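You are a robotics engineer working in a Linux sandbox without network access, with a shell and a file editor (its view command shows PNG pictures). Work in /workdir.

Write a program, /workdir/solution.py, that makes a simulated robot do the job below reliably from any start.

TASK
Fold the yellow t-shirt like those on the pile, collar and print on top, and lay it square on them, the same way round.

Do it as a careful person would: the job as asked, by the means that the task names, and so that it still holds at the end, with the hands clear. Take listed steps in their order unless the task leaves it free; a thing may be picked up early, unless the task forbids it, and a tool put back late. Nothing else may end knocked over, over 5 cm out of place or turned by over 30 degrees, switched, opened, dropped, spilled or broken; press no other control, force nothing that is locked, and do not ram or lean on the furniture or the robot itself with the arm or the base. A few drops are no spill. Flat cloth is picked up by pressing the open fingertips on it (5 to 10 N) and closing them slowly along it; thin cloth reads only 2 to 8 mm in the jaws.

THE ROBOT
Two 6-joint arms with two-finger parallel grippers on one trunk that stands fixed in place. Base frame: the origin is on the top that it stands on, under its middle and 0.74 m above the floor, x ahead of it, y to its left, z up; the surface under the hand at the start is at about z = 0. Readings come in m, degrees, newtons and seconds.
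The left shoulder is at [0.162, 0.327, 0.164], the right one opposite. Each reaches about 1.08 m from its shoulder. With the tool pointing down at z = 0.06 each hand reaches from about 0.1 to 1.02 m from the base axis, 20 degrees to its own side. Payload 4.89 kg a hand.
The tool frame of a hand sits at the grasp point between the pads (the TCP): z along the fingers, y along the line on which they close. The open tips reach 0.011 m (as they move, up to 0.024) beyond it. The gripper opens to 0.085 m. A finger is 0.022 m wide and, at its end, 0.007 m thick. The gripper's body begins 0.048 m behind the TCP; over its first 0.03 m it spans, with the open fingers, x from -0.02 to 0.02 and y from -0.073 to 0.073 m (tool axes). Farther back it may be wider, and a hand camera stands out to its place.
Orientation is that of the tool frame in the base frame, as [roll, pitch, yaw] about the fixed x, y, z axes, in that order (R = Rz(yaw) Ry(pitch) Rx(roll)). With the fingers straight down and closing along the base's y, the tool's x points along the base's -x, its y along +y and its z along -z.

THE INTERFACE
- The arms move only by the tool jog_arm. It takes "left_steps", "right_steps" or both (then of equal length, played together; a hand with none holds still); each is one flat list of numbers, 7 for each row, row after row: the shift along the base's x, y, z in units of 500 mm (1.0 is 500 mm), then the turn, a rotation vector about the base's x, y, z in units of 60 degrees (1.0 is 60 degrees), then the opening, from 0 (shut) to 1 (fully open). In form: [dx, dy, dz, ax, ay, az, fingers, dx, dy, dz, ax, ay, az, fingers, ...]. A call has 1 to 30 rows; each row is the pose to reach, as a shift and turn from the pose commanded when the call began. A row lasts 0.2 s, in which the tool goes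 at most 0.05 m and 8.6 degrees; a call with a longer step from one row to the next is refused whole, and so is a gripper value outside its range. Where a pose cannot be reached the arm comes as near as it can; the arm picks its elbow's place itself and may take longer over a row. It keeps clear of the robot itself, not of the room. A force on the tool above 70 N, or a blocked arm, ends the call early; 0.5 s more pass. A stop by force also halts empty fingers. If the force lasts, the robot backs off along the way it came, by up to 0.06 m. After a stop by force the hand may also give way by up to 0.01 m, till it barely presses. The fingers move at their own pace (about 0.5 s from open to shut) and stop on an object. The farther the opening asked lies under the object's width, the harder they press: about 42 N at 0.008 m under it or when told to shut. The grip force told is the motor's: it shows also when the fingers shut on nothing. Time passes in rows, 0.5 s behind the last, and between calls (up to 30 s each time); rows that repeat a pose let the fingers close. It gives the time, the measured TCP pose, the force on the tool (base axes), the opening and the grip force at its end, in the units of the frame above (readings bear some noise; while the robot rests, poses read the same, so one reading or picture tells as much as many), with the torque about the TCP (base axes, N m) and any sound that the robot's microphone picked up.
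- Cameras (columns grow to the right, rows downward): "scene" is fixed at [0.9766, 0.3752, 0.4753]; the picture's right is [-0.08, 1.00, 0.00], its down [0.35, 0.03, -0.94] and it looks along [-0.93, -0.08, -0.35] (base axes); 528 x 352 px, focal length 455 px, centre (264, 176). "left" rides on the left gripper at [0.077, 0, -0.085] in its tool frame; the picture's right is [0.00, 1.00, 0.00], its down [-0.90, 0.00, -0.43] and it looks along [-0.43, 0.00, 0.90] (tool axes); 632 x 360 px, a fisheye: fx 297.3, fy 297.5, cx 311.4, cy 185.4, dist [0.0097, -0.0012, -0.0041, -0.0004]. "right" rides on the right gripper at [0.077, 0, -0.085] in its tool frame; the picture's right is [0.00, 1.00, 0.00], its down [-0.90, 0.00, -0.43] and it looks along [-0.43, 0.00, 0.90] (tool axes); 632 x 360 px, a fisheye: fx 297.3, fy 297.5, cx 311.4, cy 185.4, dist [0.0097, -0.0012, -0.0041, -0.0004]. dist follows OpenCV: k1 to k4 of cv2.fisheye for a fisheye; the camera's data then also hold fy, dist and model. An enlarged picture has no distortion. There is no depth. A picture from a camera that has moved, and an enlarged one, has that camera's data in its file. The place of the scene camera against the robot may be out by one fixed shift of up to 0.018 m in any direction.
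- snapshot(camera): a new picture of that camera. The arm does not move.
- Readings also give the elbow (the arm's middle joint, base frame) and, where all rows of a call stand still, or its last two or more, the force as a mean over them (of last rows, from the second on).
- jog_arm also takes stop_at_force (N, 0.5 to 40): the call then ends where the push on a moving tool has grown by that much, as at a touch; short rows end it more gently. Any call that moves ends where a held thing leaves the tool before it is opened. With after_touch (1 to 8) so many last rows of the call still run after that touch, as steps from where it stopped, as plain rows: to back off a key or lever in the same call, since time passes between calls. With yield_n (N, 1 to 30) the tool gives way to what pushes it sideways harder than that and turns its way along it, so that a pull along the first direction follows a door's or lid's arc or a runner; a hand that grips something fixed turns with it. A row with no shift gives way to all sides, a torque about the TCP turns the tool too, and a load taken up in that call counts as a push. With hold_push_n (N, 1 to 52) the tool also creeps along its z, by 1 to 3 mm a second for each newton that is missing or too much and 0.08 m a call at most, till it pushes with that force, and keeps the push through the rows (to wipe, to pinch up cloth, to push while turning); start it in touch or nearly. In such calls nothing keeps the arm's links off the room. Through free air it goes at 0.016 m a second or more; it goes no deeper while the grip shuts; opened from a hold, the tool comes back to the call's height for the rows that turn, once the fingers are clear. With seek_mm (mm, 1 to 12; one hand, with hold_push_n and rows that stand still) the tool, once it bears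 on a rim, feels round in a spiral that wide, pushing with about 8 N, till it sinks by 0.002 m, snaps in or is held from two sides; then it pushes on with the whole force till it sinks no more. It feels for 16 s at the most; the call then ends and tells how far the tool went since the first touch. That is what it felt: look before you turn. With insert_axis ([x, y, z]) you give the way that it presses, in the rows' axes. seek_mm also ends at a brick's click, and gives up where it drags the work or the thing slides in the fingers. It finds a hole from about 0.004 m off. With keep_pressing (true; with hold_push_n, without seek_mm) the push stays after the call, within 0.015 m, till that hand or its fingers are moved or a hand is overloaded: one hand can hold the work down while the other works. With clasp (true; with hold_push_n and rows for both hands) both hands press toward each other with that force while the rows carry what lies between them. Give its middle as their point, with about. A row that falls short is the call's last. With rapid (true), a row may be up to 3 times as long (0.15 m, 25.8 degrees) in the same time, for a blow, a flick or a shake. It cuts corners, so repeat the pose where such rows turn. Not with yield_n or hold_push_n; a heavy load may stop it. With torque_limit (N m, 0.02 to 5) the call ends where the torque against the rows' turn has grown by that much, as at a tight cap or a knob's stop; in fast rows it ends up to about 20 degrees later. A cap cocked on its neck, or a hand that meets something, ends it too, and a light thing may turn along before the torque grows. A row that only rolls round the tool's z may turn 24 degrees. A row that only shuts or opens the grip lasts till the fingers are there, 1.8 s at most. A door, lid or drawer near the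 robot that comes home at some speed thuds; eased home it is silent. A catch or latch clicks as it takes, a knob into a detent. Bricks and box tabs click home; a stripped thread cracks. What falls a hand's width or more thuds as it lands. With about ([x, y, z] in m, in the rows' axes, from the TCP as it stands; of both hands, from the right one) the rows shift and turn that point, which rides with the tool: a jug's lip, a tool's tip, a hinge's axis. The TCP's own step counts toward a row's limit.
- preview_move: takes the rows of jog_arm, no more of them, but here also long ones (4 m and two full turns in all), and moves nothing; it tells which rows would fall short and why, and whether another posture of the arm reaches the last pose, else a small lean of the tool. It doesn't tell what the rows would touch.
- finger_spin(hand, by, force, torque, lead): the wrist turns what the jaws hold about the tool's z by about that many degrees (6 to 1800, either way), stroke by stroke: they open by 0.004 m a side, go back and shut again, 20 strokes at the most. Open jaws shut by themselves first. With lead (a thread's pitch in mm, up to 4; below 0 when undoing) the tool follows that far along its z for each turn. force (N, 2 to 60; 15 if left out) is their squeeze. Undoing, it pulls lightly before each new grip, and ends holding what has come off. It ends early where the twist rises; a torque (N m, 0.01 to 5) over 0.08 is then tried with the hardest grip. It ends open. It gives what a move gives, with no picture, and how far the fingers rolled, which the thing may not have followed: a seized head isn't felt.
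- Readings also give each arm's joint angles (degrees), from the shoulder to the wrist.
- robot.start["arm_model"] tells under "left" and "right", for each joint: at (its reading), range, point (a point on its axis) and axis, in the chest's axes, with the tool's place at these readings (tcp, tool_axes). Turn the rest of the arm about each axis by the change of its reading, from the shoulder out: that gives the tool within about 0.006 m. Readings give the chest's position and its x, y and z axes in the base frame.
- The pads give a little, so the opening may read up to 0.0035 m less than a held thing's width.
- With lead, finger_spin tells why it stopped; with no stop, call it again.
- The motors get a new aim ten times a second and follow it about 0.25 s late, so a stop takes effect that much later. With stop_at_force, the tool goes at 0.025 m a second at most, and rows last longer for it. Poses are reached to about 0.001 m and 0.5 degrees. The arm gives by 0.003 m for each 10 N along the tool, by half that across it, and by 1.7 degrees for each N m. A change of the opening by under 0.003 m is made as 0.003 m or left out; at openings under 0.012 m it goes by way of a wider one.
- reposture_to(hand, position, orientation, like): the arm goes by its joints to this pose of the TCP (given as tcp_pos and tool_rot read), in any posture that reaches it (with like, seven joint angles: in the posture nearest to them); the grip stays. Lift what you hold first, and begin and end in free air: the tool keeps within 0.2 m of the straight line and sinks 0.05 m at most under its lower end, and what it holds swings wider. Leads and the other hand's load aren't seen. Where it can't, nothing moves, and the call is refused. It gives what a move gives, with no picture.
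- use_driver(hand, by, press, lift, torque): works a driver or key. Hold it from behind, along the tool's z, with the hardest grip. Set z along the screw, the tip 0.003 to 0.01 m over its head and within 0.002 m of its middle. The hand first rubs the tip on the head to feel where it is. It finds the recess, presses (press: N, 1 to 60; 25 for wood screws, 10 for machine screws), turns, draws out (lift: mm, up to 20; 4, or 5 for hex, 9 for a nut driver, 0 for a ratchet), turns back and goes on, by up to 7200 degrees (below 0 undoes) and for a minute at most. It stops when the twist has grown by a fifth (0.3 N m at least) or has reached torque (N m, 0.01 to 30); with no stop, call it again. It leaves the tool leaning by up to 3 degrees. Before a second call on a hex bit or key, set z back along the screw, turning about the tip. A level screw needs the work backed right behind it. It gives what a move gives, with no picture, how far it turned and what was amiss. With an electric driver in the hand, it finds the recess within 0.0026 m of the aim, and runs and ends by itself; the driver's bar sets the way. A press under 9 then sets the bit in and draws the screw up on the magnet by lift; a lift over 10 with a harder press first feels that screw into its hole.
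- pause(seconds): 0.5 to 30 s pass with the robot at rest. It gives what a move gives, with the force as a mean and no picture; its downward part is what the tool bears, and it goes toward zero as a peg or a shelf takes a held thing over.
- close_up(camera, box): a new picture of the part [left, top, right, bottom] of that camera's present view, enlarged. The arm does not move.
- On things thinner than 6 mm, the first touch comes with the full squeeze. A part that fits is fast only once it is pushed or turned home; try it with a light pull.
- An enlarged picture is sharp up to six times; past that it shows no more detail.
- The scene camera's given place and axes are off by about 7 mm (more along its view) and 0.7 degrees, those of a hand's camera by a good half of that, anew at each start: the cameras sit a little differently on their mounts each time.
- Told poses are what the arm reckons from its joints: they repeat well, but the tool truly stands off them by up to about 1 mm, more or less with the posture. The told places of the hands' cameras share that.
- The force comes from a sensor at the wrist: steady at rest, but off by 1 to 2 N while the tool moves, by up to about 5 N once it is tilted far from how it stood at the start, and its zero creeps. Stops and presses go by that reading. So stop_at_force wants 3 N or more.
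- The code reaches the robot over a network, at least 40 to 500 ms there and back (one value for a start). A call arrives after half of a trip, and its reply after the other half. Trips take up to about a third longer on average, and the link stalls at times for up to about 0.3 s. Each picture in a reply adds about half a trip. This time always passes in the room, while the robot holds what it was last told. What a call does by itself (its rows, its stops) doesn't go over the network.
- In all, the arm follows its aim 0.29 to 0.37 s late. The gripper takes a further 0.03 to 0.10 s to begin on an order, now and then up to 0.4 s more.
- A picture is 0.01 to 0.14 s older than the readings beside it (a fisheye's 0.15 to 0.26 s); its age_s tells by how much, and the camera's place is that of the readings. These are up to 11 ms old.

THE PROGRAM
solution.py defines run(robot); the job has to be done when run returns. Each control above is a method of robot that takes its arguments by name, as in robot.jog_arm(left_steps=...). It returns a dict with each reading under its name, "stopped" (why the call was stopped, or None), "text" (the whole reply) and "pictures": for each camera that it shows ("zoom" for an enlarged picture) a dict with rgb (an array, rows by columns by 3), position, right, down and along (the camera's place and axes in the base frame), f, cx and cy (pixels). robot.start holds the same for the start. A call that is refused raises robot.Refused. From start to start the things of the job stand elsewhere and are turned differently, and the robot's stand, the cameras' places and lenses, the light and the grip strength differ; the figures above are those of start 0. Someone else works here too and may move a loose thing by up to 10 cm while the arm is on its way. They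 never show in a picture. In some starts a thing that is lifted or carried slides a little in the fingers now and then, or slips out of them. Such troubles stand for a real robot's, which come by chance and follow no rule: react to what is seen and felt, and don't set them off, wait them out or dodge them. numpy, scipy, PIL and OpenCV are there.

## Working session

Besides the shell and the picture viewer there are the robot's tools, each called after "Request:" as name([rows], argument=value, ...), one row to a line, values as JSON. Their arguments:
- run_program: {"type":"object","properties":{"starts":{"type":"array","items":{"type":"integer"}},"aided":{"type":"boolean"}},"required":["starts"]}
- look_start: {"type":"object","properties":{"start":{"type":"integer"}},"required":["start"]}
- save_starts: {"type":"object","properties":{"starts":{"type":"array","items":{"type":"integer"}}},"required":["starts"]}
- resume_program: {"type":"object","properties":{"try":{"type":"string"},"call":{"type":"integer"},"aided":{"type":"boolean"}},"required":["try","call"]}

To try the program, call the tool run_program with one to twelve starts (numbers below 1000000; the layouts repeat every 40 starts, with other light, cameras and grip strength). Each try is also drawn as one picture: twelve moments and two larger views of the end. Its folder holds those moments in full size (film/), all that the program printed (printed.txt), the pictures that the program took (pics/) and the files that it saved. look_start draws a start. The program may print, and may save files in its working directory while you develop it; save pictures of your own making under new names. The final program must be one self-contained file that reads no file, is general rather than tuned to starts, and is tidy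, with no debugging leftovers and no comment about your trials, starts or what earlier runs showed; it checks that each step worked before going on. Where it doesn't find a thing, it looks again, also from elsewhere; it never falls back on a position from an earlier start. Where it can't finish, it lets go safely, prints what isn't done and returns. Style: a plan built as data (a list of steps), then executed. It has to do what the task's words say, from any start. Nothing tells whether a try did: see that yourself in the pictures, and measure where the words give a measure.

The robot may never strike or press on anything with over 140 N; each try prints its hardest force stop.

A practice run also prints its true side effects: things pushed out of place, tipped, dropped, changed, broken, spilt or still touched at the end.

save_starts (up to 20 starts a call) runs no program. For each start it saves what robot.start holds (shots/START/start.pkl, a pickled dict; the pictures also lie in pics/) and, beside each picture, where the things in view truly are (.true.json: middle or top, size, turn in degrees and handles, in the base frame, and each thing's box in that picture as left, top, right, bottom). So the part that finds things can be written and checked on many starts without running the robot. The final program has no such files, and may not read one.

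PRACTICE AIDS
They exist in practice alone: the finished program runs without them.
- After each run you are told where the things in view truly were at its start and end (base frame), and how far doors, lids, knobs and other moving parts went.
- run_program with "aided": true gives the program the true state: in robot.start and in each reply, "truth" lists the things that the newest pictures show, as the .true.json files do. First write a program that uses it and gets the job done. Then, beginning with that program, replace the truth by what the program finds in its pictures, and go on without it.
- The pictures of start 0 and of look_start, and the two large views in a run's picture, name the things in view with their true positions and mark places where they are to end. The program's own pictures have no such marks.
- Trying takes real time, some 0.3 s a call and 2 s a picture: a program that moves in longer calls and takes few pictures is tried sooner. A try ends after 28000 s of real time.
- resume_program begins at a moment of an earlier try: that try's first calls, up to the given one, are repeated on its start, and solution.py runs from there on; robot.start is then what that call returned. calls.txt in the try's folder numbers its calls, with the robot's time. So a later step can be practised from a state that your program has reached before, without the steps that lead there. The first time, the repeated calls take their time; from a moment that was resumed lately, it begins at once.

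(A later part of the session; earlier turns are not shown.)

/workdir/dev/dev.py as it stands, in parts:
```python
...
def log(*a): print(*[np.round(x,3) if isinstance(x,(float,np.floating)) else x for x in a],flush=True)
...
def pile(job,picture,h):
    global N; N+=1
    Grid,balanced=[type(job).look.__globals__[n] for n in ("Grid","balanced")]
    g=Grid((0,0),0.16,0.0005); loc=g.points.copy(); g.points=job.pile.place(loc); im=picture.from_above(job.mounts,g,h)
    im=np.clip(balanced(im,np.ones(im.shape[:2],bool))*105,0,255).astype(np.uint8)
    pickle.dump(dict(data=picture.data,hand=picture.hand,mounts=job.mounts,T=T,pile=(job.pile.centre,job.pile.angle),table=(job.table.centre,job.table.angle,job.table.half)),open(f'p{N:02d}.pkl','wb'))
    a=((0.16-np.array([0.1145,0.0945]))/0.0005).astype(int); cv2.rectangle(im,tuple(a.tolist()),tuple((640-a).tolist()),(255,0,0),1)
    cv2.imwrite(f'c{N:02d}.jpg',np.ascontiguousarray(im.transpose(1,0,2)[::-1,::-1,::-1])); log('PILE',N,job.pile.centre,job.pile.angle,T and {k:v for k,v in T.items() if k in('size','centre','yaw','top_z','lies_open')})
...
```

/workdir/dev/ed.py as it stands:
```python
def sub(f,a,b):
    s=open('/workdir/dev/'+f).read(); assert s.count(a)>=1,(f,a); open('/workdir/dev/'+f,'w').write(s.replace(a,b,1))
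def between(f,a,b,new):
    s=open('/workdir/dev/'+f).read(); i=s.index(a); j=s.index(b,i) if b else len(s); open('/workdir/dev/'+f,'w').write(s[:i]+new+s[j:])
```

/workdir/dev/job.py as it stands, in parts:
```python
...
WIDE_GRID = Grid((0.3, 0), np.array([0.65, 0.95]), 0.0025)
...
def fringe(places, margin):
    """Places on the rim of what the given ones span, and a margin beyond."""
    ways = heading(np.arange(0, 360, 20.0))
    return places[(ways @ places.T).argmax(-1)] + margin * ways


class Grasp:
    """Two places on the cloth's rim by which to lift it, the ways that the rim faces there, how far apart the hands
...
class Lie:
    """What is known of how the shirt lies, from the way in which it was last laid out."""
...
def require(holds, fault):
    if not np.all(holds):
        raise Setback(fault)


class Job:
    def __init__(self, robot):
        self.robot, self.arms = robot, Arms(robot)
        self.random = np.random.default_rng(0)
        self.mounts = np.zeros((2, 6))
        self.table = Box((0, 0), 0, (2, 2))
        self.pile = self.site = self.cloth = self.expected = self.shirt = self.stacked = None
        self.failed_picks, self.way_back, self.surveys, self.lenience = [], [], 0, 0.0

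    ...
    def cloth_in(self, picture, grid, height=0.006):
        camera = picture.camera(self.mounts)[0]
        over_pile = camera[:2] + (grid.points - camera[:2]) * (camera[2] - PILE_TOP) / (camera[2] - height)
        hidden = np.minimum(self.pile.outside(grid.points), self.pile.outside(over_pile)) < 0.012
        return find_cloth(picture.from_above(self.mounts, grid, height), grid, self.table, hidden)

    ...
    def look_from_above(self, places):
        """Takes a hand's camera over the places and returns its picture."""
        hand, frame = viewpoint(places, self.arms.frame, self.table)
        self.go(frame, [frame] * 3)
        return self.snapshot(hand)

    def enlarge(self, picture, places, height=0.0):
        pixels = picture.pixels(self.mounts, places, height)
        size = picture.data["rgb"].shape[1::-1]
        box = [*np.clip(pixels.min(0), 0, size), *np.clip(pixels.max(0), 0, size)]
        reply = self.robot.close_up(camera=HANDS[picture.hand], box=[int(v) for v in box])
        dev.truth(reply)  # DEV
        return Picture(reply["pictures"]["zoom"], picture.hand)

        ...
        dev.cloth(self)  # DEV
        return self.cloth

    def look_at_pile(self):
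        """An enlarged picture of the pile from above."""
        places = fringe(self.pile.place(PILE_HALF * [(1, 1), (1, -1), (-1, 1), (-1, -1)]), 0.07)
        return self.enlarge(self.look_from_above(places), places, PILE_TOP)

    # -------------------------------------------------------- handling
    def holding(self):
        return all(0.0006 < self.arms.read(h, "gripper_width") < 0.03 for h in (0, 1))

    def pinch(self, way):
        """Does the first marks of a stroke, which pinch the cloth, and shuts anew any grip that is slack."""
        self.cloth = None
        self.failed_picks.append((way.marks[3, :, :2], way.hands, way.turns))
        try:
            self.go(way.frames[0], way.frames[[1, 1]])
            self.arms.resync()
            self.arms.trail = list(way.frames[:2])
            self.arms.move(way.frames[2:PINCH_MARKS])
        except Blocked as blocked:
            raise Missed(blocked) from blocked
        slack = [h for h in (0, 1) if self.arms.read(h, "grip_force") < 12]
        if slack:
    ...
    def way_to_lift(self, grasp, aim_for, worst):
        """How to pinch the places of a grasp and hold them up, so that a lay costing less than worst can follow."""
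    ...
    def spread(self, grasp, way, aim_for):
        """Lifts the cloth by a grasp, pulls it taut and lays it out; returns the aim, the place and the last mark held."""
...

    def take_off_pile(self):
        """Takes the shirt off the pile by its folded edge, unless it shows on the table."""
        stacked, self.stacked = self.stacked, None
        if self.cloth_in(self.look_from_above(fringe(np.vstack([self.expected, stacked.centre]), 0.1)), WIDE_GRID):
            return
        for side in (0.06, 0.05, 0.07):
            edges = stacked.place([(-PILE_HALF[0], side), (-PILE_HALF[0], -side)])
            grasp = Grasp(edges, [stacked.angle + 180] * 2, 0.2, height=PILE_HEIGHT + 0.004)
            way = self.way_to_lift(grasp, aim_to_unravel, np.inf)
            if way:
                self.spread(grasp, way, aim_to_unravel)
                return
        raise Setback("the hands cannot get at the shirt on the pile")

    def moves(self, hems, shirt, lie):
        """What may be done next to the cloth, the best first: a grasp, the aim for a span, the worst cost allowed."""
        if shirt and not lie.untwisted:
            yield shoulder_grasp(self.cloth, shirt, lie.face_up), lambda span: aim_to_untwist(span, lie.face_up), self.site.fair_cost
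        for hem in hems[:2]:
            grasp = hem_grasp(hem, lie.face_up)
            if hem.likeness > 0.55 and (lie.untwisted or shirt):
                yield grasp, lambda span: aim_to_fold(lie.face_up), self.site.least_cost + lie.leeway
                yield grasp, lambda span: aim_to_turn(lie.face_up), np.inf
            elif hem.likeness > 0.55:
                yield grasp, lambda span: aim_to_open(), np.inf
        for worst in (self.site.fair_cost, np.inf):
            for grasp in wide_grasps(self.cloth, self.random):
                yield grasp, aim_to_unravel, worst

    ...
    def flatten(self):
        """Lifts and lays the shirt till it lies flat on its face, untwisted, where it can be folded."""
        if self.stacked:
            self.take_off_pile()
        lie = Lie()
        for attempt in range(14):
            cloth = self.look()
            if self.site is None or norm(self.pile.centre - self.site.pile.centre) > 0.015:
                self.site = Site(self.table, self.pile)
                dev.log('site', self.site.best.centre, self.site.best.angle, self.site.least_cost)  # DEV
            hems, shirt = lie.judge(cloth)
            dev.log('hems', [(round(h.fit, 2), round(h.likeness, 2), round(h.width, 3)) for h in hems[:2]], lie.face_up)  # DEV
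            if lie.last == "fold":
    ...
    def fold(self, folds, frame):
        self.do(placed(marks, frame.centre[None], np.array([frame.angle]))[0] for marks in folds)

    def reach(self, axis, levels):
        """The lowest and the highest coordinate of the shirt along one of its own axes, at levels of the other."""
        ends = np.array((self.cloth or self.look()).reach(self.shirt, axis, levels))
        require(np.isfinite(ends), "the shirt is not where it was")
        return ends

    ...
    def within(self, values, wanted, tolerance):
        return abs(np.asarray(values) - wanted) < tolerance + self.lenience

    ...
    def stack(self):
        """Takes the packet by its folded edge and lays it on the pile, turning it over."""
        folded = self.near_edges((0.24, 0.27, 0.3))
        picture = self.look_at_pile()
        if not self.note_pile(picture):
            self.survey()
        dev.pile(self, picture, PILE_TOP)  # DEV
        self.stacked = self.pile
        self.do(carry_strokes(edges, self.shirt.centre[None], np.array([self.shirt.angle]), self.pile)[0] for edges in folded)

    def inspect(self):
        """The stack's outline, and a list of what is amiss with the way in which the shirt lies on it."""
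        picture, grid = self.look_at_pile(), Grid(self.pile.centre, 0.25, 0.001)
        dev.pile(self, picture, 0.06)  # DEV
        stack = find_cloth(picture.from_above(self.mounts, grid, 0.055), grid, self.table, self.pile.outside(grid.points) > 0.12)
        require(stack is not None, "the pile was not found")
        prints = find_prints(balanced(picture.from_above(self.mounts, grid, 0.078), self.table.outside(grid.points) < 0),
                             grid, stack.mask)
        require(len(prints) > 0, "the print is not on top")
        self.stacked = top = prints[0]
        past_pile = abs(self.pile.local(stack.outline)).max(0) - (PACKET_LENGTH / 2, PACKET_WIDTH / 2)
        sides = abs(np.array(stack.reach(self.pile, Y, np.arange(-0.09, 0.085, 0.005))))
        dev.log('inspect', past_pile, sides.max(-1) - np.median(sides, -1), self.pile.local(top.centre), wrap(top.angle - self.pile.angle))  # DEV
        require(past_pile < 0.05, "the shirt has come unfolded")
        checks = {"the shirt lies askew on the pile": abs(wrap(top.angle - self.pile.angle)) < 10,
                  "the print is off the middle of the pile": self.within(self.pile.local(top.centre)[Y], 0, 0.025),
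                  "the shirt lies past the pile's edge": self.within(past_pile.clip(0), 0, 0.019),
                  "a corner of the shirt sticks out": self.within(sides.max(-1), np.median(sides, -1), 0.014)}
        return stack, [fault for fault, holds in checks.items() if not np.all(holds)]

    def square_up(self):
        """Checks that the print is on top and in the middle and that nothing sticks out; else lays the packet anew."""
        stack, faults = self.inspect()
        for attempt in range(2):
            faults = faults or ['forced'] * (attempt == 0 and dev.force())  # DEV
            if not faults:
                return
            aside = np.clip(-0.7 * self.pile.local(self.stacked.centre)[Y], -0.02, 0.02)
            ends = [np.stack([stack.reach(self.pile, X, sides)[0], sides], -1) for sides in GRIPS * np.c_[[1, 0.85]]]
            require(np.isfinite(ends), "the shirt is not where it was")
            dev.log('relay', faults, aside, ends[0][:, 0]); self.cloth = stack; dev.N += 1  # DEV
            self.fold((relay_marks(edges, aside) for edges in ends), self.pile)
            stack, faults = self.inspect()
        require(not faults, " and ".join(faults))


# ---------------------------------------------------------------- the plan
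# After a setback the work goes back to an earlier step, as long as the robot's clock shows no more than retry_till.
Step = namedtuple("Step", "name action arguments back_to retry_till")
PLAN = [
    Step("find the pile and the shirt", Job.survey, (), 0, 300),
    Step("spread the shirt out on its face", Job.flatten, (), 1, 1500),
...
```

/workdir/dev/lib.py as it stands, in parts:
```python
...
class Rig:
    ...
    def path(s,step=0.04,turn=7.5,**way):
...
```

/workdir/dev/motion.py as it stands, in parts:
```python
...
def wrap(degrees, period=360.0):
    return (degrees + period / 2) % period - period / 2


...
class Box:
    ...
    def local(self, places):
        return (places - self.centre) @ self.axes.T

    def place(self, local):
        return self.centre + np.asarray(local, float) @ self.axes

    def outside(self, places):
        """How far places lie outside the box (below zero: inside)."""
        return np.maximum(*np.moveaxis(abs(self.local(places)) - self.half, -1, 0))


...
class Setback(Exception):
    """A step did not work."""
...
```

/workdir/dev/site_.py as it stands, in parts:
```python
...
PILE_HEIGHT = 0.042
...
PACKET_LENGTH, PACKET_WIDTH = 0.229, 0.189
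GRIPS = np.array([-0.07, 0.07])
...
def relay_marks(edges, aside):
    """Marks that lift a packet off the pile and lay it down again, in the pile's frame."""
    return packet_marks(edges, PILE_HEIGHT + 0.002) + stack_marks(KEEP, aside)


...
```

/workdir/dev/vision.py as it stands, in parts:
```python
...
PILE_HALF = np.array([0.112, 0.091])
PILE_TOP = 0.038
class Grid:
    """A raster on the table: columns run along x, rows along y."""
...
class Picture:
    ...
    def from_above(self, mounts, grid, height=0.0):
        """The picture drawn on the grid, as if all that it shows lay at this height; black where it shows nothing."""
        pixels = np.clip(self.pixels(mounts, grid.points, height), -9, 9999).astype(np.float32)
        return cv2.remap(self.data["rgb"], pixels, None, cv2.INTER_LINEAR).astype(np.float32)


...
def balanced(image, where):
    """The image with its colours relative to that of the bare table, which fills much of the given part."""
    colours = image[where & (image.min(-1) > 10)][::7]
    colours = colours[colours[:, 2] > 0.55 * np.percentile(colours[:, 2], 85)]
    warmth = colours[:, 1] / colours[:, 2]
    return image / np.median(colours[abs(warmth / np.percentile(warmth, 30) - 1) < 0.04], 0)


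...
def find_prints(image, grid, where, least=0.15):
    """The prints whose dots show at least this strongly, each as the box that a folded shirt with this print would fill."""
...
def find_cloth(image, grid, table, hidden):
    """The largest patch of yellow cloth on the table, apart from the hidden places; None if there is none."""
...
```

```bash
cd /workdir/dev && cat site_.py; cat judge.py; cat ed.py
```

```text
from shirt import *

# ---------------------------------------------------------------- room on the table
SITE_GRID = Grid((0.3, 0), np.array([0.9, 1.2]), 0.01)
# The side folds run closer together at the hem, so that the flaps are wide enough there to stay shut.
FOLD_LINE = np.array([(0.028, 0.077), (0.3, 0.087)])
PILE_HEIGHT = 0.042
HANG_HEIGHT = 0.53
DRAG = 0.09
# The facing of the grips on a cloth that is laid out along x: it keeps its face up, or is turned over.
KEEP, FLIP = 180, 0
PACKET_LENGTH, PACKET_WIDTH = 0.229, 0.189
GRIPS = np.array([-0.07, 0.07])


def lift_marks(held, hands, middle):
    """Marks that raise two grips till they are side by side over the middle, the left hand on the left."""
    span, start = held[0, :2] - held[1, :2], held[:, :2].mean(0)
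    turn = wrap(90 * SIDE[hands[0]] - bearing(span))
    square = bearing(span) + 90 * np.sign(dot(heading(held[:, FACING]).sum(0), across(span)) + 1e-9)
    marks = [mark(held[:, :2], 0.08, held[:, FACING])]
    for share in (0.15, 0.4, 0.7, 1):
        spans = np.outer((0.5, -0.5), norm(span) * heading(bearing(span) + turn * share))
        facings = held[:, FACING] + (wrap(square - held[:, FACING]) + turn) * share
        marks.append(mark(start + (middle - start) * share + spans, HANG_HEIGHT * share ** 0.5, facings))
    return marks


def swing_marks(start, end):
    """Marks that carry two grips from one mark to another, turning them about their middle."""
    turn, marks = end[..., 0, FACING] - start[..., 0, FACING], []
    spans = start[..., :2] - start[..., :2].mean(-2, keepdims=True)
    for share in (0.25, 0.5, 0.75):
        m, ahead = start + (end - start) * share, heading(turn * share)[..., None, :]
        m[..., :2] = m[..., :2].mean(-2, keepdims=True) + spans[..., :1] * ahead + spans[..., 1:] * across(ahead)
        marks.append(m)
    return np.stack(marks, -3)


def lay_marks(sides, length, run, facing):
    """Marks that lay a hanging cloth out along x while the grips travel the run, ending beside the origin."""
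    lean, laid = -25 if facing == KEEP else 35, min(run, length)

    def at(along, height, lean=0.0, free=48):
        return mark([(along, side) for side in sides], height, facing, lean, 0, free)
    marks = [at(run, max(length + 0.1, 0.48)), at(0.86 * run, length - 0.01), at(0.5 * laid, 0.48 * laid, lean / 3),
             at(0.25 * laid, 0.2 * laid, 2 * lean / 3), at(0.05, 0.02, lean, 36), at(0.015, 0.008, lean, 36)]
    return marks + release_marks(marks[-1], np.array([180.0, 180.0]))


def lay_strokes(sides, aim, facing, origins, angles):
    """Strokes that lay a hanging cloth out at each of many places; the hands swerve where they pass the mast."""
    strokes, left = placed(lay_marks(sides, aim.length, aim.run, facing), origins, angles), heading(angles + 90)
    beside = dot(origins, left)
    swerve = np.sign(beside) * (max(sides) + 0.095 - abs(beside)).clip(0, 0.04)
    passing = abs(dot(strokes[:, :4, :, :2], heading(angles)[:, None, None])) < 0.13
    strokes[:, :4, :, :2] += passing[..., None] * (swerve[:, None] * left)[:, None, None]
    return strokes


def fold_marks(edges, facing, depth, reaches, land, lean):
    """Marks that pinch an edge at two places, turn it over and let it go."""
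    facings = np.full(2, facing)
    marks = pinch_marks(edges, facings, depth)
    marks += turn_over_marks(marks[-1], reaches, land, lean)
    return marks + release_marks(marks[-1], facings + 180)


# The folds are given in the shirt's own frame: its hem at the origin, its collar along x.
def side_fold_marks(edges):
    return fold_marks(edges, 90 * np.sign(edges[0, Y]), 0.024, abs(edges[:, Y]) - FOLD_LINE[:, Y] - 0.028, 0.012, 0)


def half_fold_marks(edges, collar):
    return fold_marks(edges, 180, 0.034, collar - PACKET_LENGTH - edges[:, X] - 0.034, 0.02, 30)


def packet_marks(edges, height=0.0, length=0.19):
    """Marks that pinch the folded edge of a packet that lies at this height, and raise it till it hangs."""
    marks = pinch_marks(edges, np.full(2, 180), height=height)
    held = marks[-1][:, :2]
    marks += [mark(held + (length * (1 - np.cos(t)), 0), height + length * np.sin(t), 180) for t in np.radians([20, 45, 70])]
    return marks + [mark(held + (length - 0.02, 0), PILE_HEIGHT + length + 0.05, 180)]


def stack_marks(facing=FLIP, aside=0.0, length=0.2):
    """Marks that let a packet come to rest, hanging from its folded edge, and lay it on a pile whose middle is the
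    origin, collar along x; its collar is set down this far aside."""
    sign = 1 if facing == FLIP else -1

    def at(along, height, lean=0.0):
        places = [(0.105 - 0.193 * along, aside * (1 - 0.75 * along) - sign * side) for side in GRIPS]
        return mark(places, PILE_HEIGHT + height, facing, sign * min(lean, 40), free=48 if height > 0.04 else 36)
    marks = [at(0, length + 0.06)] * 8 + [at(0, length + 0.01)]
    for along, up in abs(heading(np.arange(75, -1, -15))) ** 1.67:
        marks.append(at(along, 0.012 + (length - 0.012) * up, np.degrees(np.arctan2(along, up))))
    return marks + release_marks(marks[-1], np.array([180.0, 180.0]))


def relay_marks(edges, aside):
    """Marks that lift a packet off the pile and lay it down again, in the pile's frame."""
    return packet_marks(edges, PILE_HEIGHT + 0.002) + stack_marks(KEEP, aside)


def carry_strokes(edges, origins, angles, pile):
    """Strokes that take a packet from shirts' frames to the pile."""
    raised = placed(packet_marks(edges), origins, angles)
    laid = placed(stack_marks(), pile.centre + 0 * origins, angles + 180 + wrap(pile.angle - angles - 180))
    return np.concatenate([raised, swing_marks(raised[:, -1], laid[:, 0]), laid], 1)


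def folding_strokes(origins, angles, pile, sleeves=(0.21, -0.21)):
    """The strokes that fold and stack a shirt whose sleeves reach this far, for each of the places where it might lie."""
    folds = [side_fold_marks(np.array([(0.028, 0.159 * np.sign(sleeve)), (0.3, sleeve)])) for sleeve in sleeves]
    folds.append(half_fold_marks(np.stack([np.full(2, -0.012), GRIPS], -1), SHIRT_LENGTH))
    edges = np.stack([np.full(2, SHIRT_LENGTH - PACKET_LENGTH), GRIPS], -1)
    return [placed(marks, origins, angles) for marks in folds] + [carry_strokes(edges, origins, angles, pile)]


def fouls_mast(strokes):
    """Whether the cloth between the grips would be drawn against the mast or behind it, in each of these strokes."""
    gaps = segment_gaps(strokes[..., 0, :2], strokes[..., 1, :2], np.zeros((1, 2)), np.array([[-1.0, 0.0]]))
    return gaps.min((-1, -2)) < 0.05


def crossing_cost(marks, hands):
    """Grows as the left hand's grip lies to the right of the right hand's."""
    return 60 * (marks[..., Y] @ SIDE[list(hands)]).clip(None, 0) ** 2


class Aim:
    """How a hanging cloth is to be laid out.

    profile: pairs of (distance from the grips, half width) of the patch that it will cover; run: how far the hands
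    travel; facings: the cost of each allowed facing; next_at: the distances from the grips at which it may be taken
    up next; detour: the cost of not being able to take it there with the hands that the folding calls for; squeeze:
    how much narrower the patch may be taken to be where room is short."""

    def __init__(self, name, length, run, profile, facings, next_at=(), detour=0.0, squeeze=0.0):
        self.name, self.length, self.run, self.profile = name, length, run, np.array(profile)
        self.facings, self.next_at, self.detour, self.squeeze = facings, next_at, detour, squeeze
        self.gripped = {0.0, *(next_at or FOLD_LINE[1:, X])}


def aim_to_fold(face_up):
    return Aim("fold", 0.41, 0.41 + DRAG, PROFILE, {FLIP if face_up else KEEP: 0})


def aim_to_open():
    return Aim("open", 0.41, 0.41 + DRAG, PROFILE, {KEEP: 0, FLIP: 0.8}, [0.39], 1.0)


def aim_to_turn(face_up):
    profile = [(0, 0.16), (0.08, 0.16), (0.16, 0.18), (0.24, 0.19), (0.3, 0.16)]
    return Aim("turn", 0.41, 0.24, profile, {KEEP: 0.8 * face_up, FLIP: 0.8 * (not face_up)}, [0.0], 99)


def aim_to_untwist(span, face_up):
    length = 0.31 if span > 0.4 else 0.37
    profile = np.stack([np.linspace(0, length, 6), np.linspace(span / 2 + 0.03, 0.17, 6)], -1)
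    return Aim("untwist", length, length + DRAG, profile, {KEEP: 0.8 * face_up, FLIP: 0.8 * (not face_up)}, [length], 2.5)


def aim_to_unravel(span):
    length = 0.33 if span > 0.4 else 0.43
    widths = np.linspace(span / 2 + 0.03, 0.17, 6) + [0, 0.02, 0.04, 0.04, 0.04, 0]
    profile = np.stack([np.linspace(0, length, 6), widths], -1)
    return Aim("unravel", length, length + DRAG, profile, {KEEP: 0, FLIP: 0.3}, [0.0, length], squeeze=0.05)


class Site:
    """The room on the table: what it costs to have cloth lie over the rim, or near the pile or the robot."""

    def __init__(self, table, pile):
        self.table, self.pile, p = table, pile, SITE_GRID.points
        self.rim = np.minimum(table.outside(p) + 0.035, 0.2).clip(0) ** 2 * 700
        gaps = [pile.outside(p) - 0.02, norm(p) - 0.06] + [norm(p - base[:2]) - 0.11 for base in BASES]
        self.things = sum((0.04 - gap).clip(0) ** 2 * 700 + (-gap).clip(0) ** 2 * 8000 for gap in gaps[1:])
        self.things += np.interp(gaps[0], (-0.08, -0.055, -0.02, 0, 0.02, 0.04), (20, 3.3, 2.3, 1.1, 0.3, 0))
        self.awkward = ((0.015 - gaps[0]).clip(0) ** 2 + (0.04 - gaps[1]).clip(0) ** 2) * 1500
        room = np.min(gaps + [-table.outside(p), 0.3 - abs(p[..., X] - 0.33), 0.4 - abs(p[..., Y])], 0)
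        self.middle = p.reshape(-1, 2)[room.argmax()]
        self.known, self.shunned = {}, []
        self.known["fold", 0.16], self.hands = self.folding_places()
        self.least_cost = self.known["fold", 0.16][2].min()
        self.fair_cost = self.least_cost + 7

    def costs(self, layer, origins, angle, profile):
        lengths, halves = np.transpose(profile)
        patch = np.array([(along, share * np.interp(along, lengths, halves)) for share in np.linspace(-1, 1, 9)
                          for along in np.union1d(lengths, np.arange(lengths[0], lengths[-1], 0.045))])
        places = origins[:, None] + patch @ [heading(angle), heading(angle + 90)]
        column, row = np.moveaxis(np.rint((places - SITE_GRID.origin) / SITE_GRID.step).astype(int), -1, 0)
        values = layer[row.clip(0, layer.shape[0] - 1), column.clip(0, layer.shape[1] - 1)]
        return values.max(-1) + 3 * values.mean(-1)

    def placings(self, aim):
        """Roomy origins for each bearing of an aim's patch: the origins, the bearings and their costs."""
        key = aim.name, round(aim.profile[0, 1], 2)
            spots = np.stack(np.meshgrid(np.arange(0.005, 0.7, 0.015), np.arange(-0.55, 0.55, 0.015)), -1).reshape(-1, 2)
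            spots, found = spots[self.table.outside(spots) < 0], []
            for angle in np.arange(-180, 180, 7.5):
                cost = self.costs(self.rim + self.things, spots, angle, aim.profile)
                if aim.squeeze:
                    cost = cost.clip(None, 2.5 + self.costs(self.rim + self.things, spots, angle, aim.profile - (0, aim.squeeze)))
                for along in aim.gripped:
                    cost += self.costs(self.rim + self.awkward, spots, angle, [(along, np.interp(along, *aim.profile.T))]) / (1 + (along > 0))
                cost += 0.5 * self.costs(self.things, spots, angle, [(aim.run - 0.08, 0.17), (aim.run - 0.02, 0.13)])
                cost += 6 * norm(spots + aim.profile[-1, 0] / 2 * heading(angle) - (0.35, 0)) ** 2
                for _ in range(10):
                    k = cost.argmin()
                    found.append((*spots[k], angle, cost[k]))
                    cost[norm(spots - spots[k]) < 0.025] = np.inf
            found = np.array(found)
            self.known[key] = found[:, :2], found[:, 2], found[:, 3]

    def fouls_pile(self, strokes):
        """How far the fingers would run into the pile in each of these strokes."""
        fingers = heading(strokes[..., FACING]) * strokes[..., GAP, None] / 2
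        depth = 0.016 - np.minimum(*(self.pile.outside(strokes[..., :2] + side * fingers) for side in SIDE))
        return (depth.clip(0) * (strokes[..., Z] < PILE_HEIGHT - 0.004)).max((-1, -2))

    def way(self, stroke, **limits):
        return None if self.fouls_pile(stroke) else best_way(stroke, self.table, **limits)

    def folding_ways(self, origin, angle, **shape):
        """The ways to fold and stack a shirt that lies at this place, as far as there are any."""
        strokes = folding_strokes(origin[None], np.array([angle]), self.pile, **shape)
        return list(takewhile(bool, (self.way(stroke[0]) for stroke in strokes)))

    def folding_places(self):
        """A few places where the shirt can be laid, folded and taken to the pile, and the hands to lay it with."""
        aim, found = aim_to_fold(False), []
        origins, angles, costs = self.placings(aim)
        costs = costs + (wrap(self.pile.angle - angles - 180) / 90) ** 2
        picks = np.argsort(costs)[:200]
        origins, angles, costs = origins[picks], angles[picks], costs[picks]
        lays = lay_strokes((0.144, -0.144), aim, KEEP, origins, angles)
        rank = costs + least_rough_cost(lays[:, [0, 5]], self.table) + 1e3 * self.fouls_pile(lays)
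        for stroke in folding_strokes(origins, angles, self.pile):
            rank += least_rough_cost(stroke[:, [3, 14, 17]], self.table) + 1e3 * self.fouls_pile(stroke)
        for _ in range(14):
            k = rank.argmin()
            lay = self.way(lays[k])
            ways = self.folding_ways(origins[k], angles[k]) if lay else []
            if len(ways) == 4:
                found.append((costs[k] + sum(way.cost for way in ways), lay, k))
            apart = norm(origins - origins[k]) + abs(wrap(angles - angles[k])) / 300
            rank += (1 if len(ways) == 4 else 3) * np.exp(-apart / 0.05) + 1e3 * (apart == 0)
            if len(found) == 4:
                break
        if not found:
            raise Setback("there is no room on the table to fold the shirt")
        costs, lays, picks = zip(*sorted(found, key=lambda place: place[0] + place[1].cost))
        self.best = Box(origins[picks[0]], angles[picks[0]])  # DEV
        return (origins[list(picks)], angles[list(picks)], np.array(costs)), lays[0].hands

    def lay_options(self, held, hands, turns, aim):
        """Strokes that lay out what hangs from the held mark, with their places and their rough costs."""
        options = []
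        for facing, extra in aim.facings.items():
            straight = held[0, FACING] - facing
            origins, angles, costs = self.placings(aim)
            angles = straight + wrap(angles - straight)
            costs = costs + extra + abs(angles - straight) / 300 + (abs(angles - straight) > 125) * 1e3
            for place in self.shunned:
                costs += 3 * np.exp(-norm(origins - place.centre) / 0.1 - abs(wrap(angles - place.angle)) / 25)
            picks = np.argsort(costs)[:120]
            origins, angles, costs = origins[picks], angles[picks], costs[picks]
            sides = dot(held[:, :2] - held[:, :2].mean(0), across(heading(straight)))
            strokes = lay_strokes(sides, aim, facing, origins, angles)
            strokes = np.concatenate([swing_marks(held, strokes[:, 0]), strokes], 1)
            costs += rough_cost(strokes[:, [1, 3, 8, 14]], hands, turns, self.table)
            costs += 1e3 * (self.fouls_pile(strokes) + fouls_mast(strokes))
            for along in aim.next_at:
                taken = placed([mark([(along, 0.145 * np.sign(side)) for side in sides], 0, 0)], origins, angles)
                wanted, other = (least_rough_cost(taken, self.table, [order]) + crossing_cost(taken[:, 0], order)
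                                 for order in (self.hands, self.hands[::-1]))
                costs += np.minimum(wanted, other + aim.detour) / len(aim.next_at)
            options += zip(strokes, [Box(*place) for place in zip(origins, angles)], costs)
        return options

    def lay(self, held, hands, turns, aim):
        """The best clear way to lay out what hangs from the held mark, its place and its cost; None if none is clear."""
        strokes, places, rough = zip(*self.lay_options(held, hands, turns, aim))
        ends, rank, found = np.array(strokes)[:, [3, -1], :, :2], np.array(rough), []
        for tried in range(1, 13):
            k = rank.argmin()
            way = Way(strokes[k], hands, turns, self.table)
            if way.clear:
                found.append((way, places[k], rough[k] + way.cost / 2))
            if any(way.cost < 0.5 + 0.5 * tried for way, _, _ in found):
                break
            rank += 3 * np.exp(-norm(ends - ends[k]).max((1, 2)) / 0.04)
        return min(found, key=lambda lay: lay[2], default=None)
# judge.py RUN [START:ZOOM ...]: the stack from above in the true pile's frame, with measures
import sys,glob,json,re
from data import *
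def pic(f,hand):
    d=json.load(open(f[:-4]+'.json')); d={k:np.array(v) if isinstance(v,list) else v for k,v in d.items()}; d['rgb']=cv2.imread(f)[...,::-1].copy(); return Picture(d,hand)
def true_pile(k):
    for f in glob.glob(f'/workdir/shots/{k%40}/pics/*.true.json'):
        for t in json.load(open(f))['things']:
            if t['name'].startswith('folded') and t['centre'][2]>0.02: return np.array(t['centre'][:2]),t['yaw']
jobs=[(a.split(':')[0],a.split(':')[1]) for a in sys.argv[2:]] or [(d.split('start')[1],None) for d in sorted(glob.glob(f'/workdir/runs/{sys.argv[1]}_start*'))]
ims=[]
for s,z in jobs:
    d=f'/workdir/runs/{sys.argv[1]}_start{s}/pics/'; fs=[f for f in sorted(glob.glob(d+'*.png')) if not f.split('/')[-1].startswith('000')]
    P=[pic(f,int('right' in f)) for f in fs[:6]]; I=[p.from_above(np.zeros((2,6)),WIDE_GRID) for p in P]; tb=find_table(I,WIDE_GRID); M=find_mounts(P,I,WIDE_GRID,tb)
    i=max(i for i,f in enumerate(fs) if f.endswith('_zoom.png') and (z is None or z in f.split('/')[-1])); p=pic(fs[i],int('right' in fs[i-1]))
    c,yaw=true_pile(int(s)); seen=next(b for b in (find_pile(q.from_above(M,WIDE_GRID,PILE_TOP),WIDE_GRID,tb,None) for q in P) if b)
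    pile=Box(c,seen.angle+wrap(yaw+90-seen.angle,180),PILE_HALF); grid=Grid(c,0.25,0.001)
    st=find_cloth(p.from_above(M,grid,0.055),grid,tb,pile.outside(grid.points)>0.12)
    if st is None: print(s,'no stack'); continue
    pr=find_prints(balanced(p.from_above(M,grid,0.078),tb.outside(grid.points)<0),grid,st.mask)
    L=pile.local(st.outline); past=np.array([L[:,0].max()-0.1145,-L[:,0].min()-0.1145,L[:,1].max()-0.0945,-L[:,1].min()-0.0945])*100
    lo,hi=st.reach(pile,1,np.arange(-0.09,0.085,0.005)); b=np.array([hi.max()-np.median(hi),np.median(lo)-lo.min()])*100
    print(s,'past (collar,fold,left,right) cm',past.round(1),'bulge',b.round(1),'print',pr and ((pile.local(pr[0].centre)*100).round(1),round(wrap(pr[0].angle-pile.angle))),'seen pile off',(pile.local(seen.centre)*100).round(1),round(wrap(seen.angle-pile.angle),1))
    g=Grid((0,0),0.16,0.0007); g.points=pile.place(g.points); im=p.from_above(M,g,0.06); im=np.clip(balanced(im,np.ones(im.shape[:2],bool))*105,0,255).astype(np.uint8)
    for grow,col in ((0,(255,0,0)),(0.025,(0,160,255))):
        h=np.array([0.1145,0.0945])+grow; cv2.rectangle(im,tuple(((0.16-h)/0.0007).astype(int).tolist()),tuple(((0.16+h)/0.0007).astype(int).tolist()),col,1)
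    im=np.ascontiguousarray(im.transpose(1,0,2)[::-1,::-1,::-1]); cv2.putText(im,f'{s} {z or ""}',(3,14),0,0.5,(255,255,255),1); ims.append(im)
sheet(ims,min(4,len(ims)))
def sub(f,a,b):
    s=open('/workdir/dev/'+f).read(); assert s.count(a)>=1,(f,a); open('/workdir/dev/'+f,'w').write(s.replace(a,b,1))
def between(f,a,b,new):
    s=open('/workdir/dev/'+f).read(); i=s.index(a); j=s.index(b,i) if b else len(s); open('/workdir/dev/'+f,'w').write(s[:i]+new+s[j:])
```

```bash
cd /workdir/dev && grep -n "def pinch_marks" -A22 stroke.py; grep -n "class Cloth" -A48 vision.py shirt.py | head -110; cat t14.py; cat build.py; cat fakeall.sh
```

```text
142:def pinch_marks(edges, facing, depth=0.034, height=0.0):
143-    """Marks that come down across an edge and shut toward the inner finger, which stays where it lands."""
144-    inner, wide = edges - heading(facing) * depth, depth + 0.005
145-
146-    def at(gap, z, free=24):
147-        return mark(inner + heading(facing) * gap / 2, height + z, facing, 0, gap, free)
148-    gaps = (wide, (2 * wide + 0.013) / 3, (wide + 0.026) / 3, 0.013, 0.007, 0, 0)
149-    return [at(wide, 0.12, 36), at(wide, 0.04), at(wide, 0.012)] + [at(gap, 0.0005) for gap in gaps]
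150-
151-
152-def release_marks(held, way):
153-    """Marks that open a little and draw the fingers off the cloth along the way given."""
154-    marks = []
155-    for along, up, gap in ((0.003, 0.001, 0.012), (0.007, 0.002, 0.024), (0.014, 0.005, 0.024), (0.03, 0.02, 0.024),
156-                           (0.04, 0.06, 0.024), (0.04, 0.12, 0.024)):
157-        places, free = held[:, :2] + heading(way) * along, 36 if up < 0.05 else 48
158-        marks.append(mark(places, held[:, Z] + up, held[:, FACING], held[:, LEAN], gap, free))
159-    return marks
160-
161-
162-def turn_over_marks(held, reach, land, lean=30.0, arch=0.8):
163-    """Marks that carry the held edge over in an arch, inward by twice the reach."""
164-    inward = -heading(held[:, FACING]) * np.reshape(reach, (-1, 1))
vision.py:198:class Cloth:
vision.py-199-    """The loose shirt from above: its mask, where it would not show, and its outline in even steps, counter-clockwise."""
vision.py-200-    STEP = 0.002
vision.py-201-
vision.py-202-    def __init__(self, image, grid, mask, hidden):
vision.py-203-        self.image, self.grid, self.mask, self.hidden = image, grid, mask, hidden
vision.py-204-        self.area, self.centre = mask.sum() * grid.step ** 2, grid.points[mask].mean(0)
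vision.py-205-        rim = max(cv2.findContours(mask.astype(np.uint8), cv2.RETR_EXTERNAL, cv2.CHAIN_APPROX_NONE)[0], key=len)
vision.py-206-        rim = rim if cv2.contourArea(rim, oriented=True) > 0 else rim[::-1]
vision.py-207-        rim = ndimage.gaussian_filter1d(grid.place(rim[:, 0]), 2, axis=0, mode="wrap")
vision.py-208-        run = np.cumsum(norm(rim - np.roll(rim, 1, 0)))
vision.py-209-        even = np.arange(0, run[-1], self.STEP)
vision.py-210-        self.outline = np.stack([np.interp(even, run, rim[:, k], period=run[-1]) for k in (0, 1)], -1)
vision.py-211-
vision.py-212-    def bends(self, steps):
vision.py-213-        """The bearing on which the outline comes to each of its places, and by how much it turns left there."""
vision.py-214-        coming = bearing(self.outline - np.roll(self.outline, steps, 0))
vision.py-215-        return coming, wrap(np.roll(coming, -steps) - coming)
vision.py-216-
vision.py-217-    def corners(self):
vision.py-218-        """The outline's convex corners: their indices, and the bearings in which they point."""
vision.py-219-        coming, turn = self.bends(15)
vision.py-220-        index = np.flatnonzero((turn == ndimage.maximum_filter1d(turn, 25, mode="wrap")) & (turn > 30))
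vision.py-221-        return index, coming[index] + turn[index] / 2 - 90
vision.py-222-
vision.py-223-    def facings(self):
vision.py-224-        """The bearing in which the outline faces outward at each of its places."""
vision.py-225-        return bearing(np.roll(self.outline, -10, 0) - np.roll(self.outline, 10, 0)) - 90
vision.py-226-
vision.py-227-    def reach(self, frame, axis, levels):
vision.py-228-        """The lowest and the highest coordinate of the cloth along an axis of the frame, at levels of the other."""
vision.py-229-        local = frame.local(self.outline)
vision.py-230-        near = abs(local[:, 1 - axis] - np.reshape(levels, (-1, 1))) < 0.003
vision.py-231-        return np.where(near, local[:, axis], np.inf).min(-1), np.where(near, local[:, axis], -np.inf).max(-1)
vision.py-232-
vision.py-233-
vision.py-234-def find_cloth(image, grid, table, hidden):
vision.py-235-    """The largest patch of yellow cloth on the table, apart from the hidden places; None if there is none."""
vision.py-236-    outside = table.outside(grid.points)
vision.py-237-    image = balanced(image, outside < 0)
vision.py-238-    labels, count = ndimage.label(cloth_mask(image, grid, table) & ~hidden)
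vision.py-239-    sizes = np.bincount(labels[outside < 0], minlength=count + 2)[1:]
vision.py-240-    return Cloth(image, grid, labels == sizes.argmax() + 1, hidden) if sizes.max() * grid.step ** 2 > 0.008 else None
vision.py-241-
vision.py-242-
vision.py-243-def hidden_share(frames, hand, places):
vision.py-244-    """The share of places on the table that a hand's camera cannot see in each frame."""
vision.py-245-    axes, tcp = tool_axes(frames[..., hand, :]), frames[..., hand, None, :3]
vision.py-246-    camera = tcp + (axes @ CAMERA_IN_TOOL)[..., None, :]
from layouts import *
import sys,time
import site_
L=layouts()
for k in map(int,sys.argv[1:]):
    tb,pile=L[k]
    class S(Site):
        def way(s,st,**k):
            w=Site.way(s,st,**k)
            if len(st)==12: print('\n   lay',st[5,:,:2].mean(0),w and round(float(w.cost),1),end=' ')
            return w
        def folding_ways(s,o,a):
            st=folding_strokes(o[None],np.array([a]),s.pile); w=[s.way(x[0]) for x in st]
            print('   ',o,a,[x and (round(float(x.cost),1),x.hands) for x in w],end='')
            return list(takewhile(bool,w))
    t=time.time()
    try:
        s=S(tb,pile); print('\n',k,'hands',s.hands,np.c_[s.known['fold',0.16]],time.time()-t)
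    except Setback as e: print(k,e,'pile',pile.centre,pile.angle)
# joins the modules into one file: build.py [dev]
import re,sys
dev=len(sys.argv)>1; parts=[]
for f in ('motion','stroke','vision','shirt','site_','job'):
    lines=[l for l in open(f'/workdir/dev/{f}.py').read().split('\n') if not re.match(r'(import|from) ',l) and (dev or '# DEV' not in l)]
    parts.append('\n'.join(lines).strip('\n'))
head='''"""Folds the loose t-shirt like those on the pile and lays it square on them.

The shirt is lifted with both hands and laid out again until it lies flat on its face. Then its sides are turned in,
its hem is turned up to its collar, and the packet is turned over onto the pile. PLAN, at the end, lists the steps.
"""
import re
from collections import namedtuple
from itertools import product, takewhile

import cv2
import numpy as np
from scipy import ndimage
from scipy.optimize import least_squares, minimize
from scipy.spatial.transform import Rotation
'''
s=head+'\n'+'\n\n\n'.join(parts)+'\n'
if dev: s+='''
import sys,traceback; sys.path.insert(0,'/workdir/dev'); import dev
real_run=run
def run(robot):
    dev.start()
    try: real_run(robot)
    except Exception: traceback.print_exc(file=sys.stdout)
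'''
open('/workdir/solution.py','w').write(s); print(len(s.split('\n')),'lines')
#!/bin/bash
cd /workdir/dev; s=$1; shift; L=(${@:-1 2 3 4 5 6 7 8 9 10 11 12 13 14 15 16 17 18 19 20 21 22 23 24 25 26 27 28 30 31 32 33 34 35 36 37 38}); A=(); B=()
for i in ${!L[@]}; do if ((i%2)); then A+=(${L[i]}); else B+=(${L[i]}); fi; done
rm -f /tmp/f??.png; export OMP_NUM_THREADS=1 OPENBLAS_NUM_THREADS=1
python3 fake.py $s ${A[@]} > /tmp/fa.txt 2>&1 & python3 fake.py $s ${B[@]} > /tmp/fb.txt 2>&1; wait; sort -n /tmp/fa.txt /tmp/fb.txt
python3 -c "
from layouts import *
sheet([cv2.imread(f) for f in sorted(glob.glob('/tmp/f??.png'))],7 if ${#L[@]}>12 else 3)"
```

```bash
cd /workdir && cat runs/040_start802/printed.txt | head -20; ls shots | tr '\n' ' '
```

```text
0 1 10 11 12 13 14 15 16 17 18 19 2 20 21 22 23 24 25 26 27 28 29 3 30 31 32 33 34 35 36 37 38 39 4 5 6 7 8 9 
```

```bash
cd /workdir/dev && mkdir -p old/m040 && cp motion.py stroke.py vision.py shirt.py site_.py job.py old/m040/ && cat > /tmp/e1.py <<'EOF'
import sys; sys.path.insert(0,'/workdir/dev')
from ed import *
sub('job.py','''        self.pile = self.site = self.cloth = self.expected = self.shirt = self.stacked = None
''','''        self.pile = self.site = self.cloth = self.expected = self.shirt = None
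        self.stacked = False
''')
between('job.py','    def look_at_pile(self):','    # -------------------------------------------------------- handling','''    def look_at_pile(self):
        """An enlarged picture of the pile from above."""
        places = fringe(self.pile.place(PILE_HALF * [(1, 1), (1, -1), (-1, 1), (-1, -1)]), 0.07)
        return self.enlarge(self.look_from_above(places), places, PILE_TOP)

    def look_at_stack(self):
        """The shirt that lies on the pile, and the prints that show on it."""
        picture, grid = self.look_at_pile(), Grid(self.pile.centre, 0.25, 0.001)
        dev.pile(self, picture, 0.06)  # DEV
        stack = find_cloth(picture.from_above(self.mounts, grid, 0.055), grid, self.table, self.pile.outside(grid.points) > 0.12)
        require(stack is not None, "the pile was not found")
        top = balanced(picture.from_above(self.mounts, grid, 0.078), self.table.outside(grid.points) < 0)
        return stack, find_prints(top, grid, stack.mask)

    def folded_edges(self, stack):
        """Pairs of places on the folded edge of the shirt on the pile, in the pile's frame: the best one first."""
        pairs = [np.stack([stack.reach(self.pile, X, sides)[0], sides], -1) for sides in GRIPS * np.c_[[1, 0.85, 0.7]]]
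        require(np.isfinite(pairs), "the shirt is not where it was")
        return pairs

''')
between('job.py','    def take_off_pile(self):','    def moves(self','''    def take_off_pile(self):
        """Takes the shirt off the pile by its folded edge, unless it lies on the table."""
        cloth = self.cloth_in(self.look_from_above(fringe(np.vstack([self.expected, self.pile.centre]), 0.1)), WIDE_GRID)
        if cloth and cloth.area > 0.025:
            self.expected = cloth.outline
            return
        for edges in self.folded_edges(self.look_at_stack()[0]):
            grasp = Grasp(self.pile.place(edges[::-1] + (0.006, 0)), [self.pile.angle + 180] * 2, 0.2, height=PILE_HEIGHT + 0.002)
            way = self.way_to_lift(grasp, aim_to_unravel, np.inf)
            if way:
                self.spread(grasp, way, aim_to_unravel)
                return
        raise Setback("the hands cannot get at the shirt on the pile")

''')
sub('job.py','''            self.take_off_pile()
        lie = Lie()''','''            self.take_off_pile()
        self.stacked, lie = False, Lie()''')
sub('job.py','        self.stacked = self.pile\n','        self.stacked = True\n')
between('job.py','    def inspect(self):','# ---------------------------------------------------------------- the plan','''    def square_up(self):
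        """Checks that the print is on top and in the middle and that nothing sticks out; lays a skewed packet anew."""
        for may_lay_anew in (True, False):
            stack, prints = self.look_at_stack()
            require(len(prints) > 0, "the print is not on top")
            aside, askew = self.pile.local(prints[0].centre)[Y], wrap(prints[0].angle - self.pile.angle)
            past_pile = abs(self.pile.local(stack.outline)).max(0) - (PACKET_LENGTH / 2, PACKET_WIDTH / 2)
            sides = abs(np.array(stack.reach(self.pile, Y, np.arange(-0.09, 0.085, 0.005))))
            dev.log('inspect', past_pile, sides.max(-1) - np.median(sides, -1), self.pile.local(prints[0].centre), askew)  # DEV
            require(past_pile < 0.05, "the shirt has come unfolded")
            if abs(askew) < 10 and self.within(aside, 0, 0.025):
                break
            require(may_lay_anew, "the shirt lies askew on the pile")
            self.cloth = stack; dev.N += 1  # DEV
            self.fold((relay_marks(edges, np.clip(-0.7 * aside, -0.02, 0.02)) for edges in self.folded_edges(stack)), self.pile)
        require(self.within(past_pile.clip(0), 0, 0.021), "the shirt lies past the pile's edge")
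        require(self.within(sides.max(-1), np.median(sides, -1), 0.014), "a corner of the shirt sticks out")
        dev.redo(self, require)  # DEV


''')
sub('site_.py','''        for _ in range(14):
            k = rank.argmin()''','''        for tried in range(1, 61):
            k = rank.argmin()''')
sub('site_.py','''            if len(found) == 4:
                break''','''            if len(found) == 4 or found and tried >= 14:
                break''')
EOF
python3 /tmp/e1.py && cat dev.py | sed -n 1,80p; grep -n "stacked" *.py | grep -v "^t[0-9]"; cat /workdir/runs/040_start802/log.txt 2>/dev/null | head; ls /workdir/runs/040_start802
```

```text
import os,sys,pickle,cv2,numpy as np,time
np.set_printoptions(precision=3,suppress=True,linewidth=200)
N=0; T=None; PILE=None
def start():
    sys.stdout=open('log.txt','w',buffering=1)
    return int(os.getcwd().split('start')[-1].split('_')[0])
def log(*a): print(*[np.round(x,3) if isinstance(x,(float,np.floating)) else x for x in a],flush=True)
def truth(r):
    global T; T=None
    for t in r.get('truth',[]):
        if 'own_corners' in t: T=t
def draw(c,marks=()):
    im=np.clip(c.image*105,0,255).astype(np.uint8); px=lambda p:tuple(((np.array(p[:2])-c.grid.origin)/c.grid.step).astype(int).tolist())
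    for p,col in marks: cv2.circle(im,px(p),7,col,2)
    return np.ascontiguousarray(im.transpose(1,0,2)[::-1,::-1,::-1])
def cloth(job):
    global N; c=job.cloth; N+=1
    pickle.dump(dict(image=c.image.astype(np.float16),origin=c.grid.origin,step=c.grid.step,mask=c.mask,T=T,table=(job.table.centre,job.table.angle,job.table.half),pile=(job.pile.centre,job.pile.angle)),open(f'c{N:02d}.pkl','wb'))
    log('LOOK',N,'t',job.arms.reply['time_s'],'area',c.area,'pile',job.pile.centre,job.pile.angle,T and (T['own_corners'][:2],T['lies_open'],T['top_z']))
    show(c)
def show(c,pts=()):
    m=[(p,(255,0,0)) for p in pts]
    if T: m+=[(p,(0,80,255)) for p in T['own_corners'][:2]]+[(T['neck'],(0,255,0))]
    im=draw(c,m); S=640; h,w=im.shape[:2]; out=np.zeros((max(S,h),max(S,w),3),np.uint8); a,b=(out.shape[0]-h)//2,(out.shape[1]-w)//2; out[a:a+h,b:b+w]=im
    a,b=(out.shape[0]-S)//2,(out.shape[1]-S)//2; cv2.imwrite(f'c{N:02d}.jpg',out[a:a+S,b:b+S])
def pile(job,picture,h):
    global N; N+=1
    Grid,balanced=[type(job).look.__globals__[n] for n in ("Grid","balanced")]
    g=Grid((0,0),0.16,0.0005); loc=g.points.copy(); g.points=job.pile.place(loc); im=picture.from_above(job.mounts,g,h)
    im=np.clip(balanced(im,np.ones(im.shape[:2],bool))*105,0,255).astype(np.uint8)
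    pickle.dump(dict(data=picture.data,hand=picture.hand,mounts=job.mounts,T=T,pile=(job.pile.centre,job.pile.angle),table=(job.table.centre,job.table.angle,job.table.half)),open(f'p{N:02d}.pkl','wb'))
    a=((0.16-np.array([0.1145,0.0945]))/0.0005).astype(int); cv2.rectangle(im,tuple(a.tolist()),tuple((640-a).tolist()),(255,0,0),1)
    cv2.imwrite(f'c{N:02d}.jpg',np.ascontiguousarray(im.transpose(1,0,2)[::-1,::-1,::-1])); log('PILE',N,job.pile.centre,job.pile.angle,T and {k:v for k,v in T.items() if k in('size','centre','yaw','top_z','lies_open')})
FORCED=[]
def force():
    FORCED.append(1); return len(FORCED)==1
CAP=430
def trace(r):
    if r['time_s']>CAP and min(r['left_tcp_pos'][2],r['right_tcp_pos'][2])>0.3 and min(r['left_gripper_width'],r['right_gripper_width'])>0.07: raise RuntimeError('time cap')
    global t0; t0=globals().get('t0',time.time())
    print(f"  [{time.time()-t0:.0f}s t={r['time_s']}]", *[f"{h[0]}:{np.round(r[h+'_tcp_pos'],3).tolist()} F{r[h+'_wrist_force']} w{r[h+'_gripper_width']} g{r[h+'_grip_force']}" for h in ('left','right')], (r['stopped'] or '')[:90], *[l for l in r['text'].split('\n') if 'reach' in l or 'sound' in l or 'hear' in l], flush=True)
fake.py:22:        s.arms=A(tb); s.random=np.random.default_rng(0); s.r=np.random.default_rng(seed); s.table,s.pile=tb,pile; s.site=Site(tb,pile); s.steps=[]; s.lays=[]; s.failed_picks=[]; s.way_back=[]; s.lenience=0; s.stacked=None
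job.py:103:        self.stacked = False
job.py:375:        if self.stacked:
job.py:377:        self.stacked, lie = False, Lie()
job.py:463:        self.stacked = True
x.py:99:        self.stacked = top = prints[0]
x.py:117:            aside = np.clip(-0.7 * self.pile.local(self.stacked.centre)[Y], -0.02, 0.02)
  [0s t=2.1] l:[0.4, 0.27, 0.579] F[-0.4, 1.4, -0.2] w0.0852 g0.1 r:[0.4, -0.27, 0.58] F[-0.1, -0.9, 0.3] w0.0852 g0.1 
  [5s t=4.7] l:[0.36, 0.33, 0.52] F[-1.1, 2.2, 0.2] w0.0852 g0.0 r:[0.36, -0.33, 0.52] F[0.6, 0.1, -0.4] w0.0852 g0.1 
  [9s t=7.9] l:[0.38, 0.2, 0.46] F[0.4, -0.1, 0.0] w0.0852 g0.1 r:[0.379, -0.2, 0.46] F[0.8, -1.7, 0.4] w0.0852 g0.1 
survey [0.099 0.014] 45.0 [0.426 0.147] 139.668
  [31s t=13.4] l:[0.42, 0.42, 0.42] F[0.0, -0.4, 0.2] w0.0852 g0.0 r:[0.325, -0.056, 0.52] F[0.6, -1.6, 0.6] w0.0852 g0.0 
LOOK 1 t 13.4 area 0.035 pile [0.426 0.147] 139.668 ([[0.203, -0.044, 0.001], [0.237, -0.102, 0.001]], 0.24, 0.073)
Could not spread the shirt out on its face: there is no room on the table to fold the shirt.
  [168s t=46.0] l:[0.42, 0.42, 0.42] F[0.2, -0.1, 0.3] w0.0852 g0.1 r:[0.327, -0.057, 0.52] F[0.7, -1.2, 0.7] w0.0852 g0.0 
LOOK 2 t 46.0 area 0.035 pile [0.426 0.147] 139.668 ([[0.203, -0.044, 0.001], [0.237, -0.102, 0.001]], 0.24, 0.073)
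Could not spread the shirt out on its face: there is no room on the table to fold the shirt.
c01.jpg
c01.pkl
c02.jpg
c02.pkl
c03.jpg
c03.pkl
c04.jpg
c04.pkl
c05.jpg
c05.pkl
c06.jpg
c06.pkl
c07.jpg
c07.pkl
c08.jpg
c08.pkl
c09.jpg
c09.pkl
c10.jpg
c10.pkl
c11.jpg
c11.pkl
calls.txt
film
film.png
log.txt
pics
printed.txt
solution.py
```

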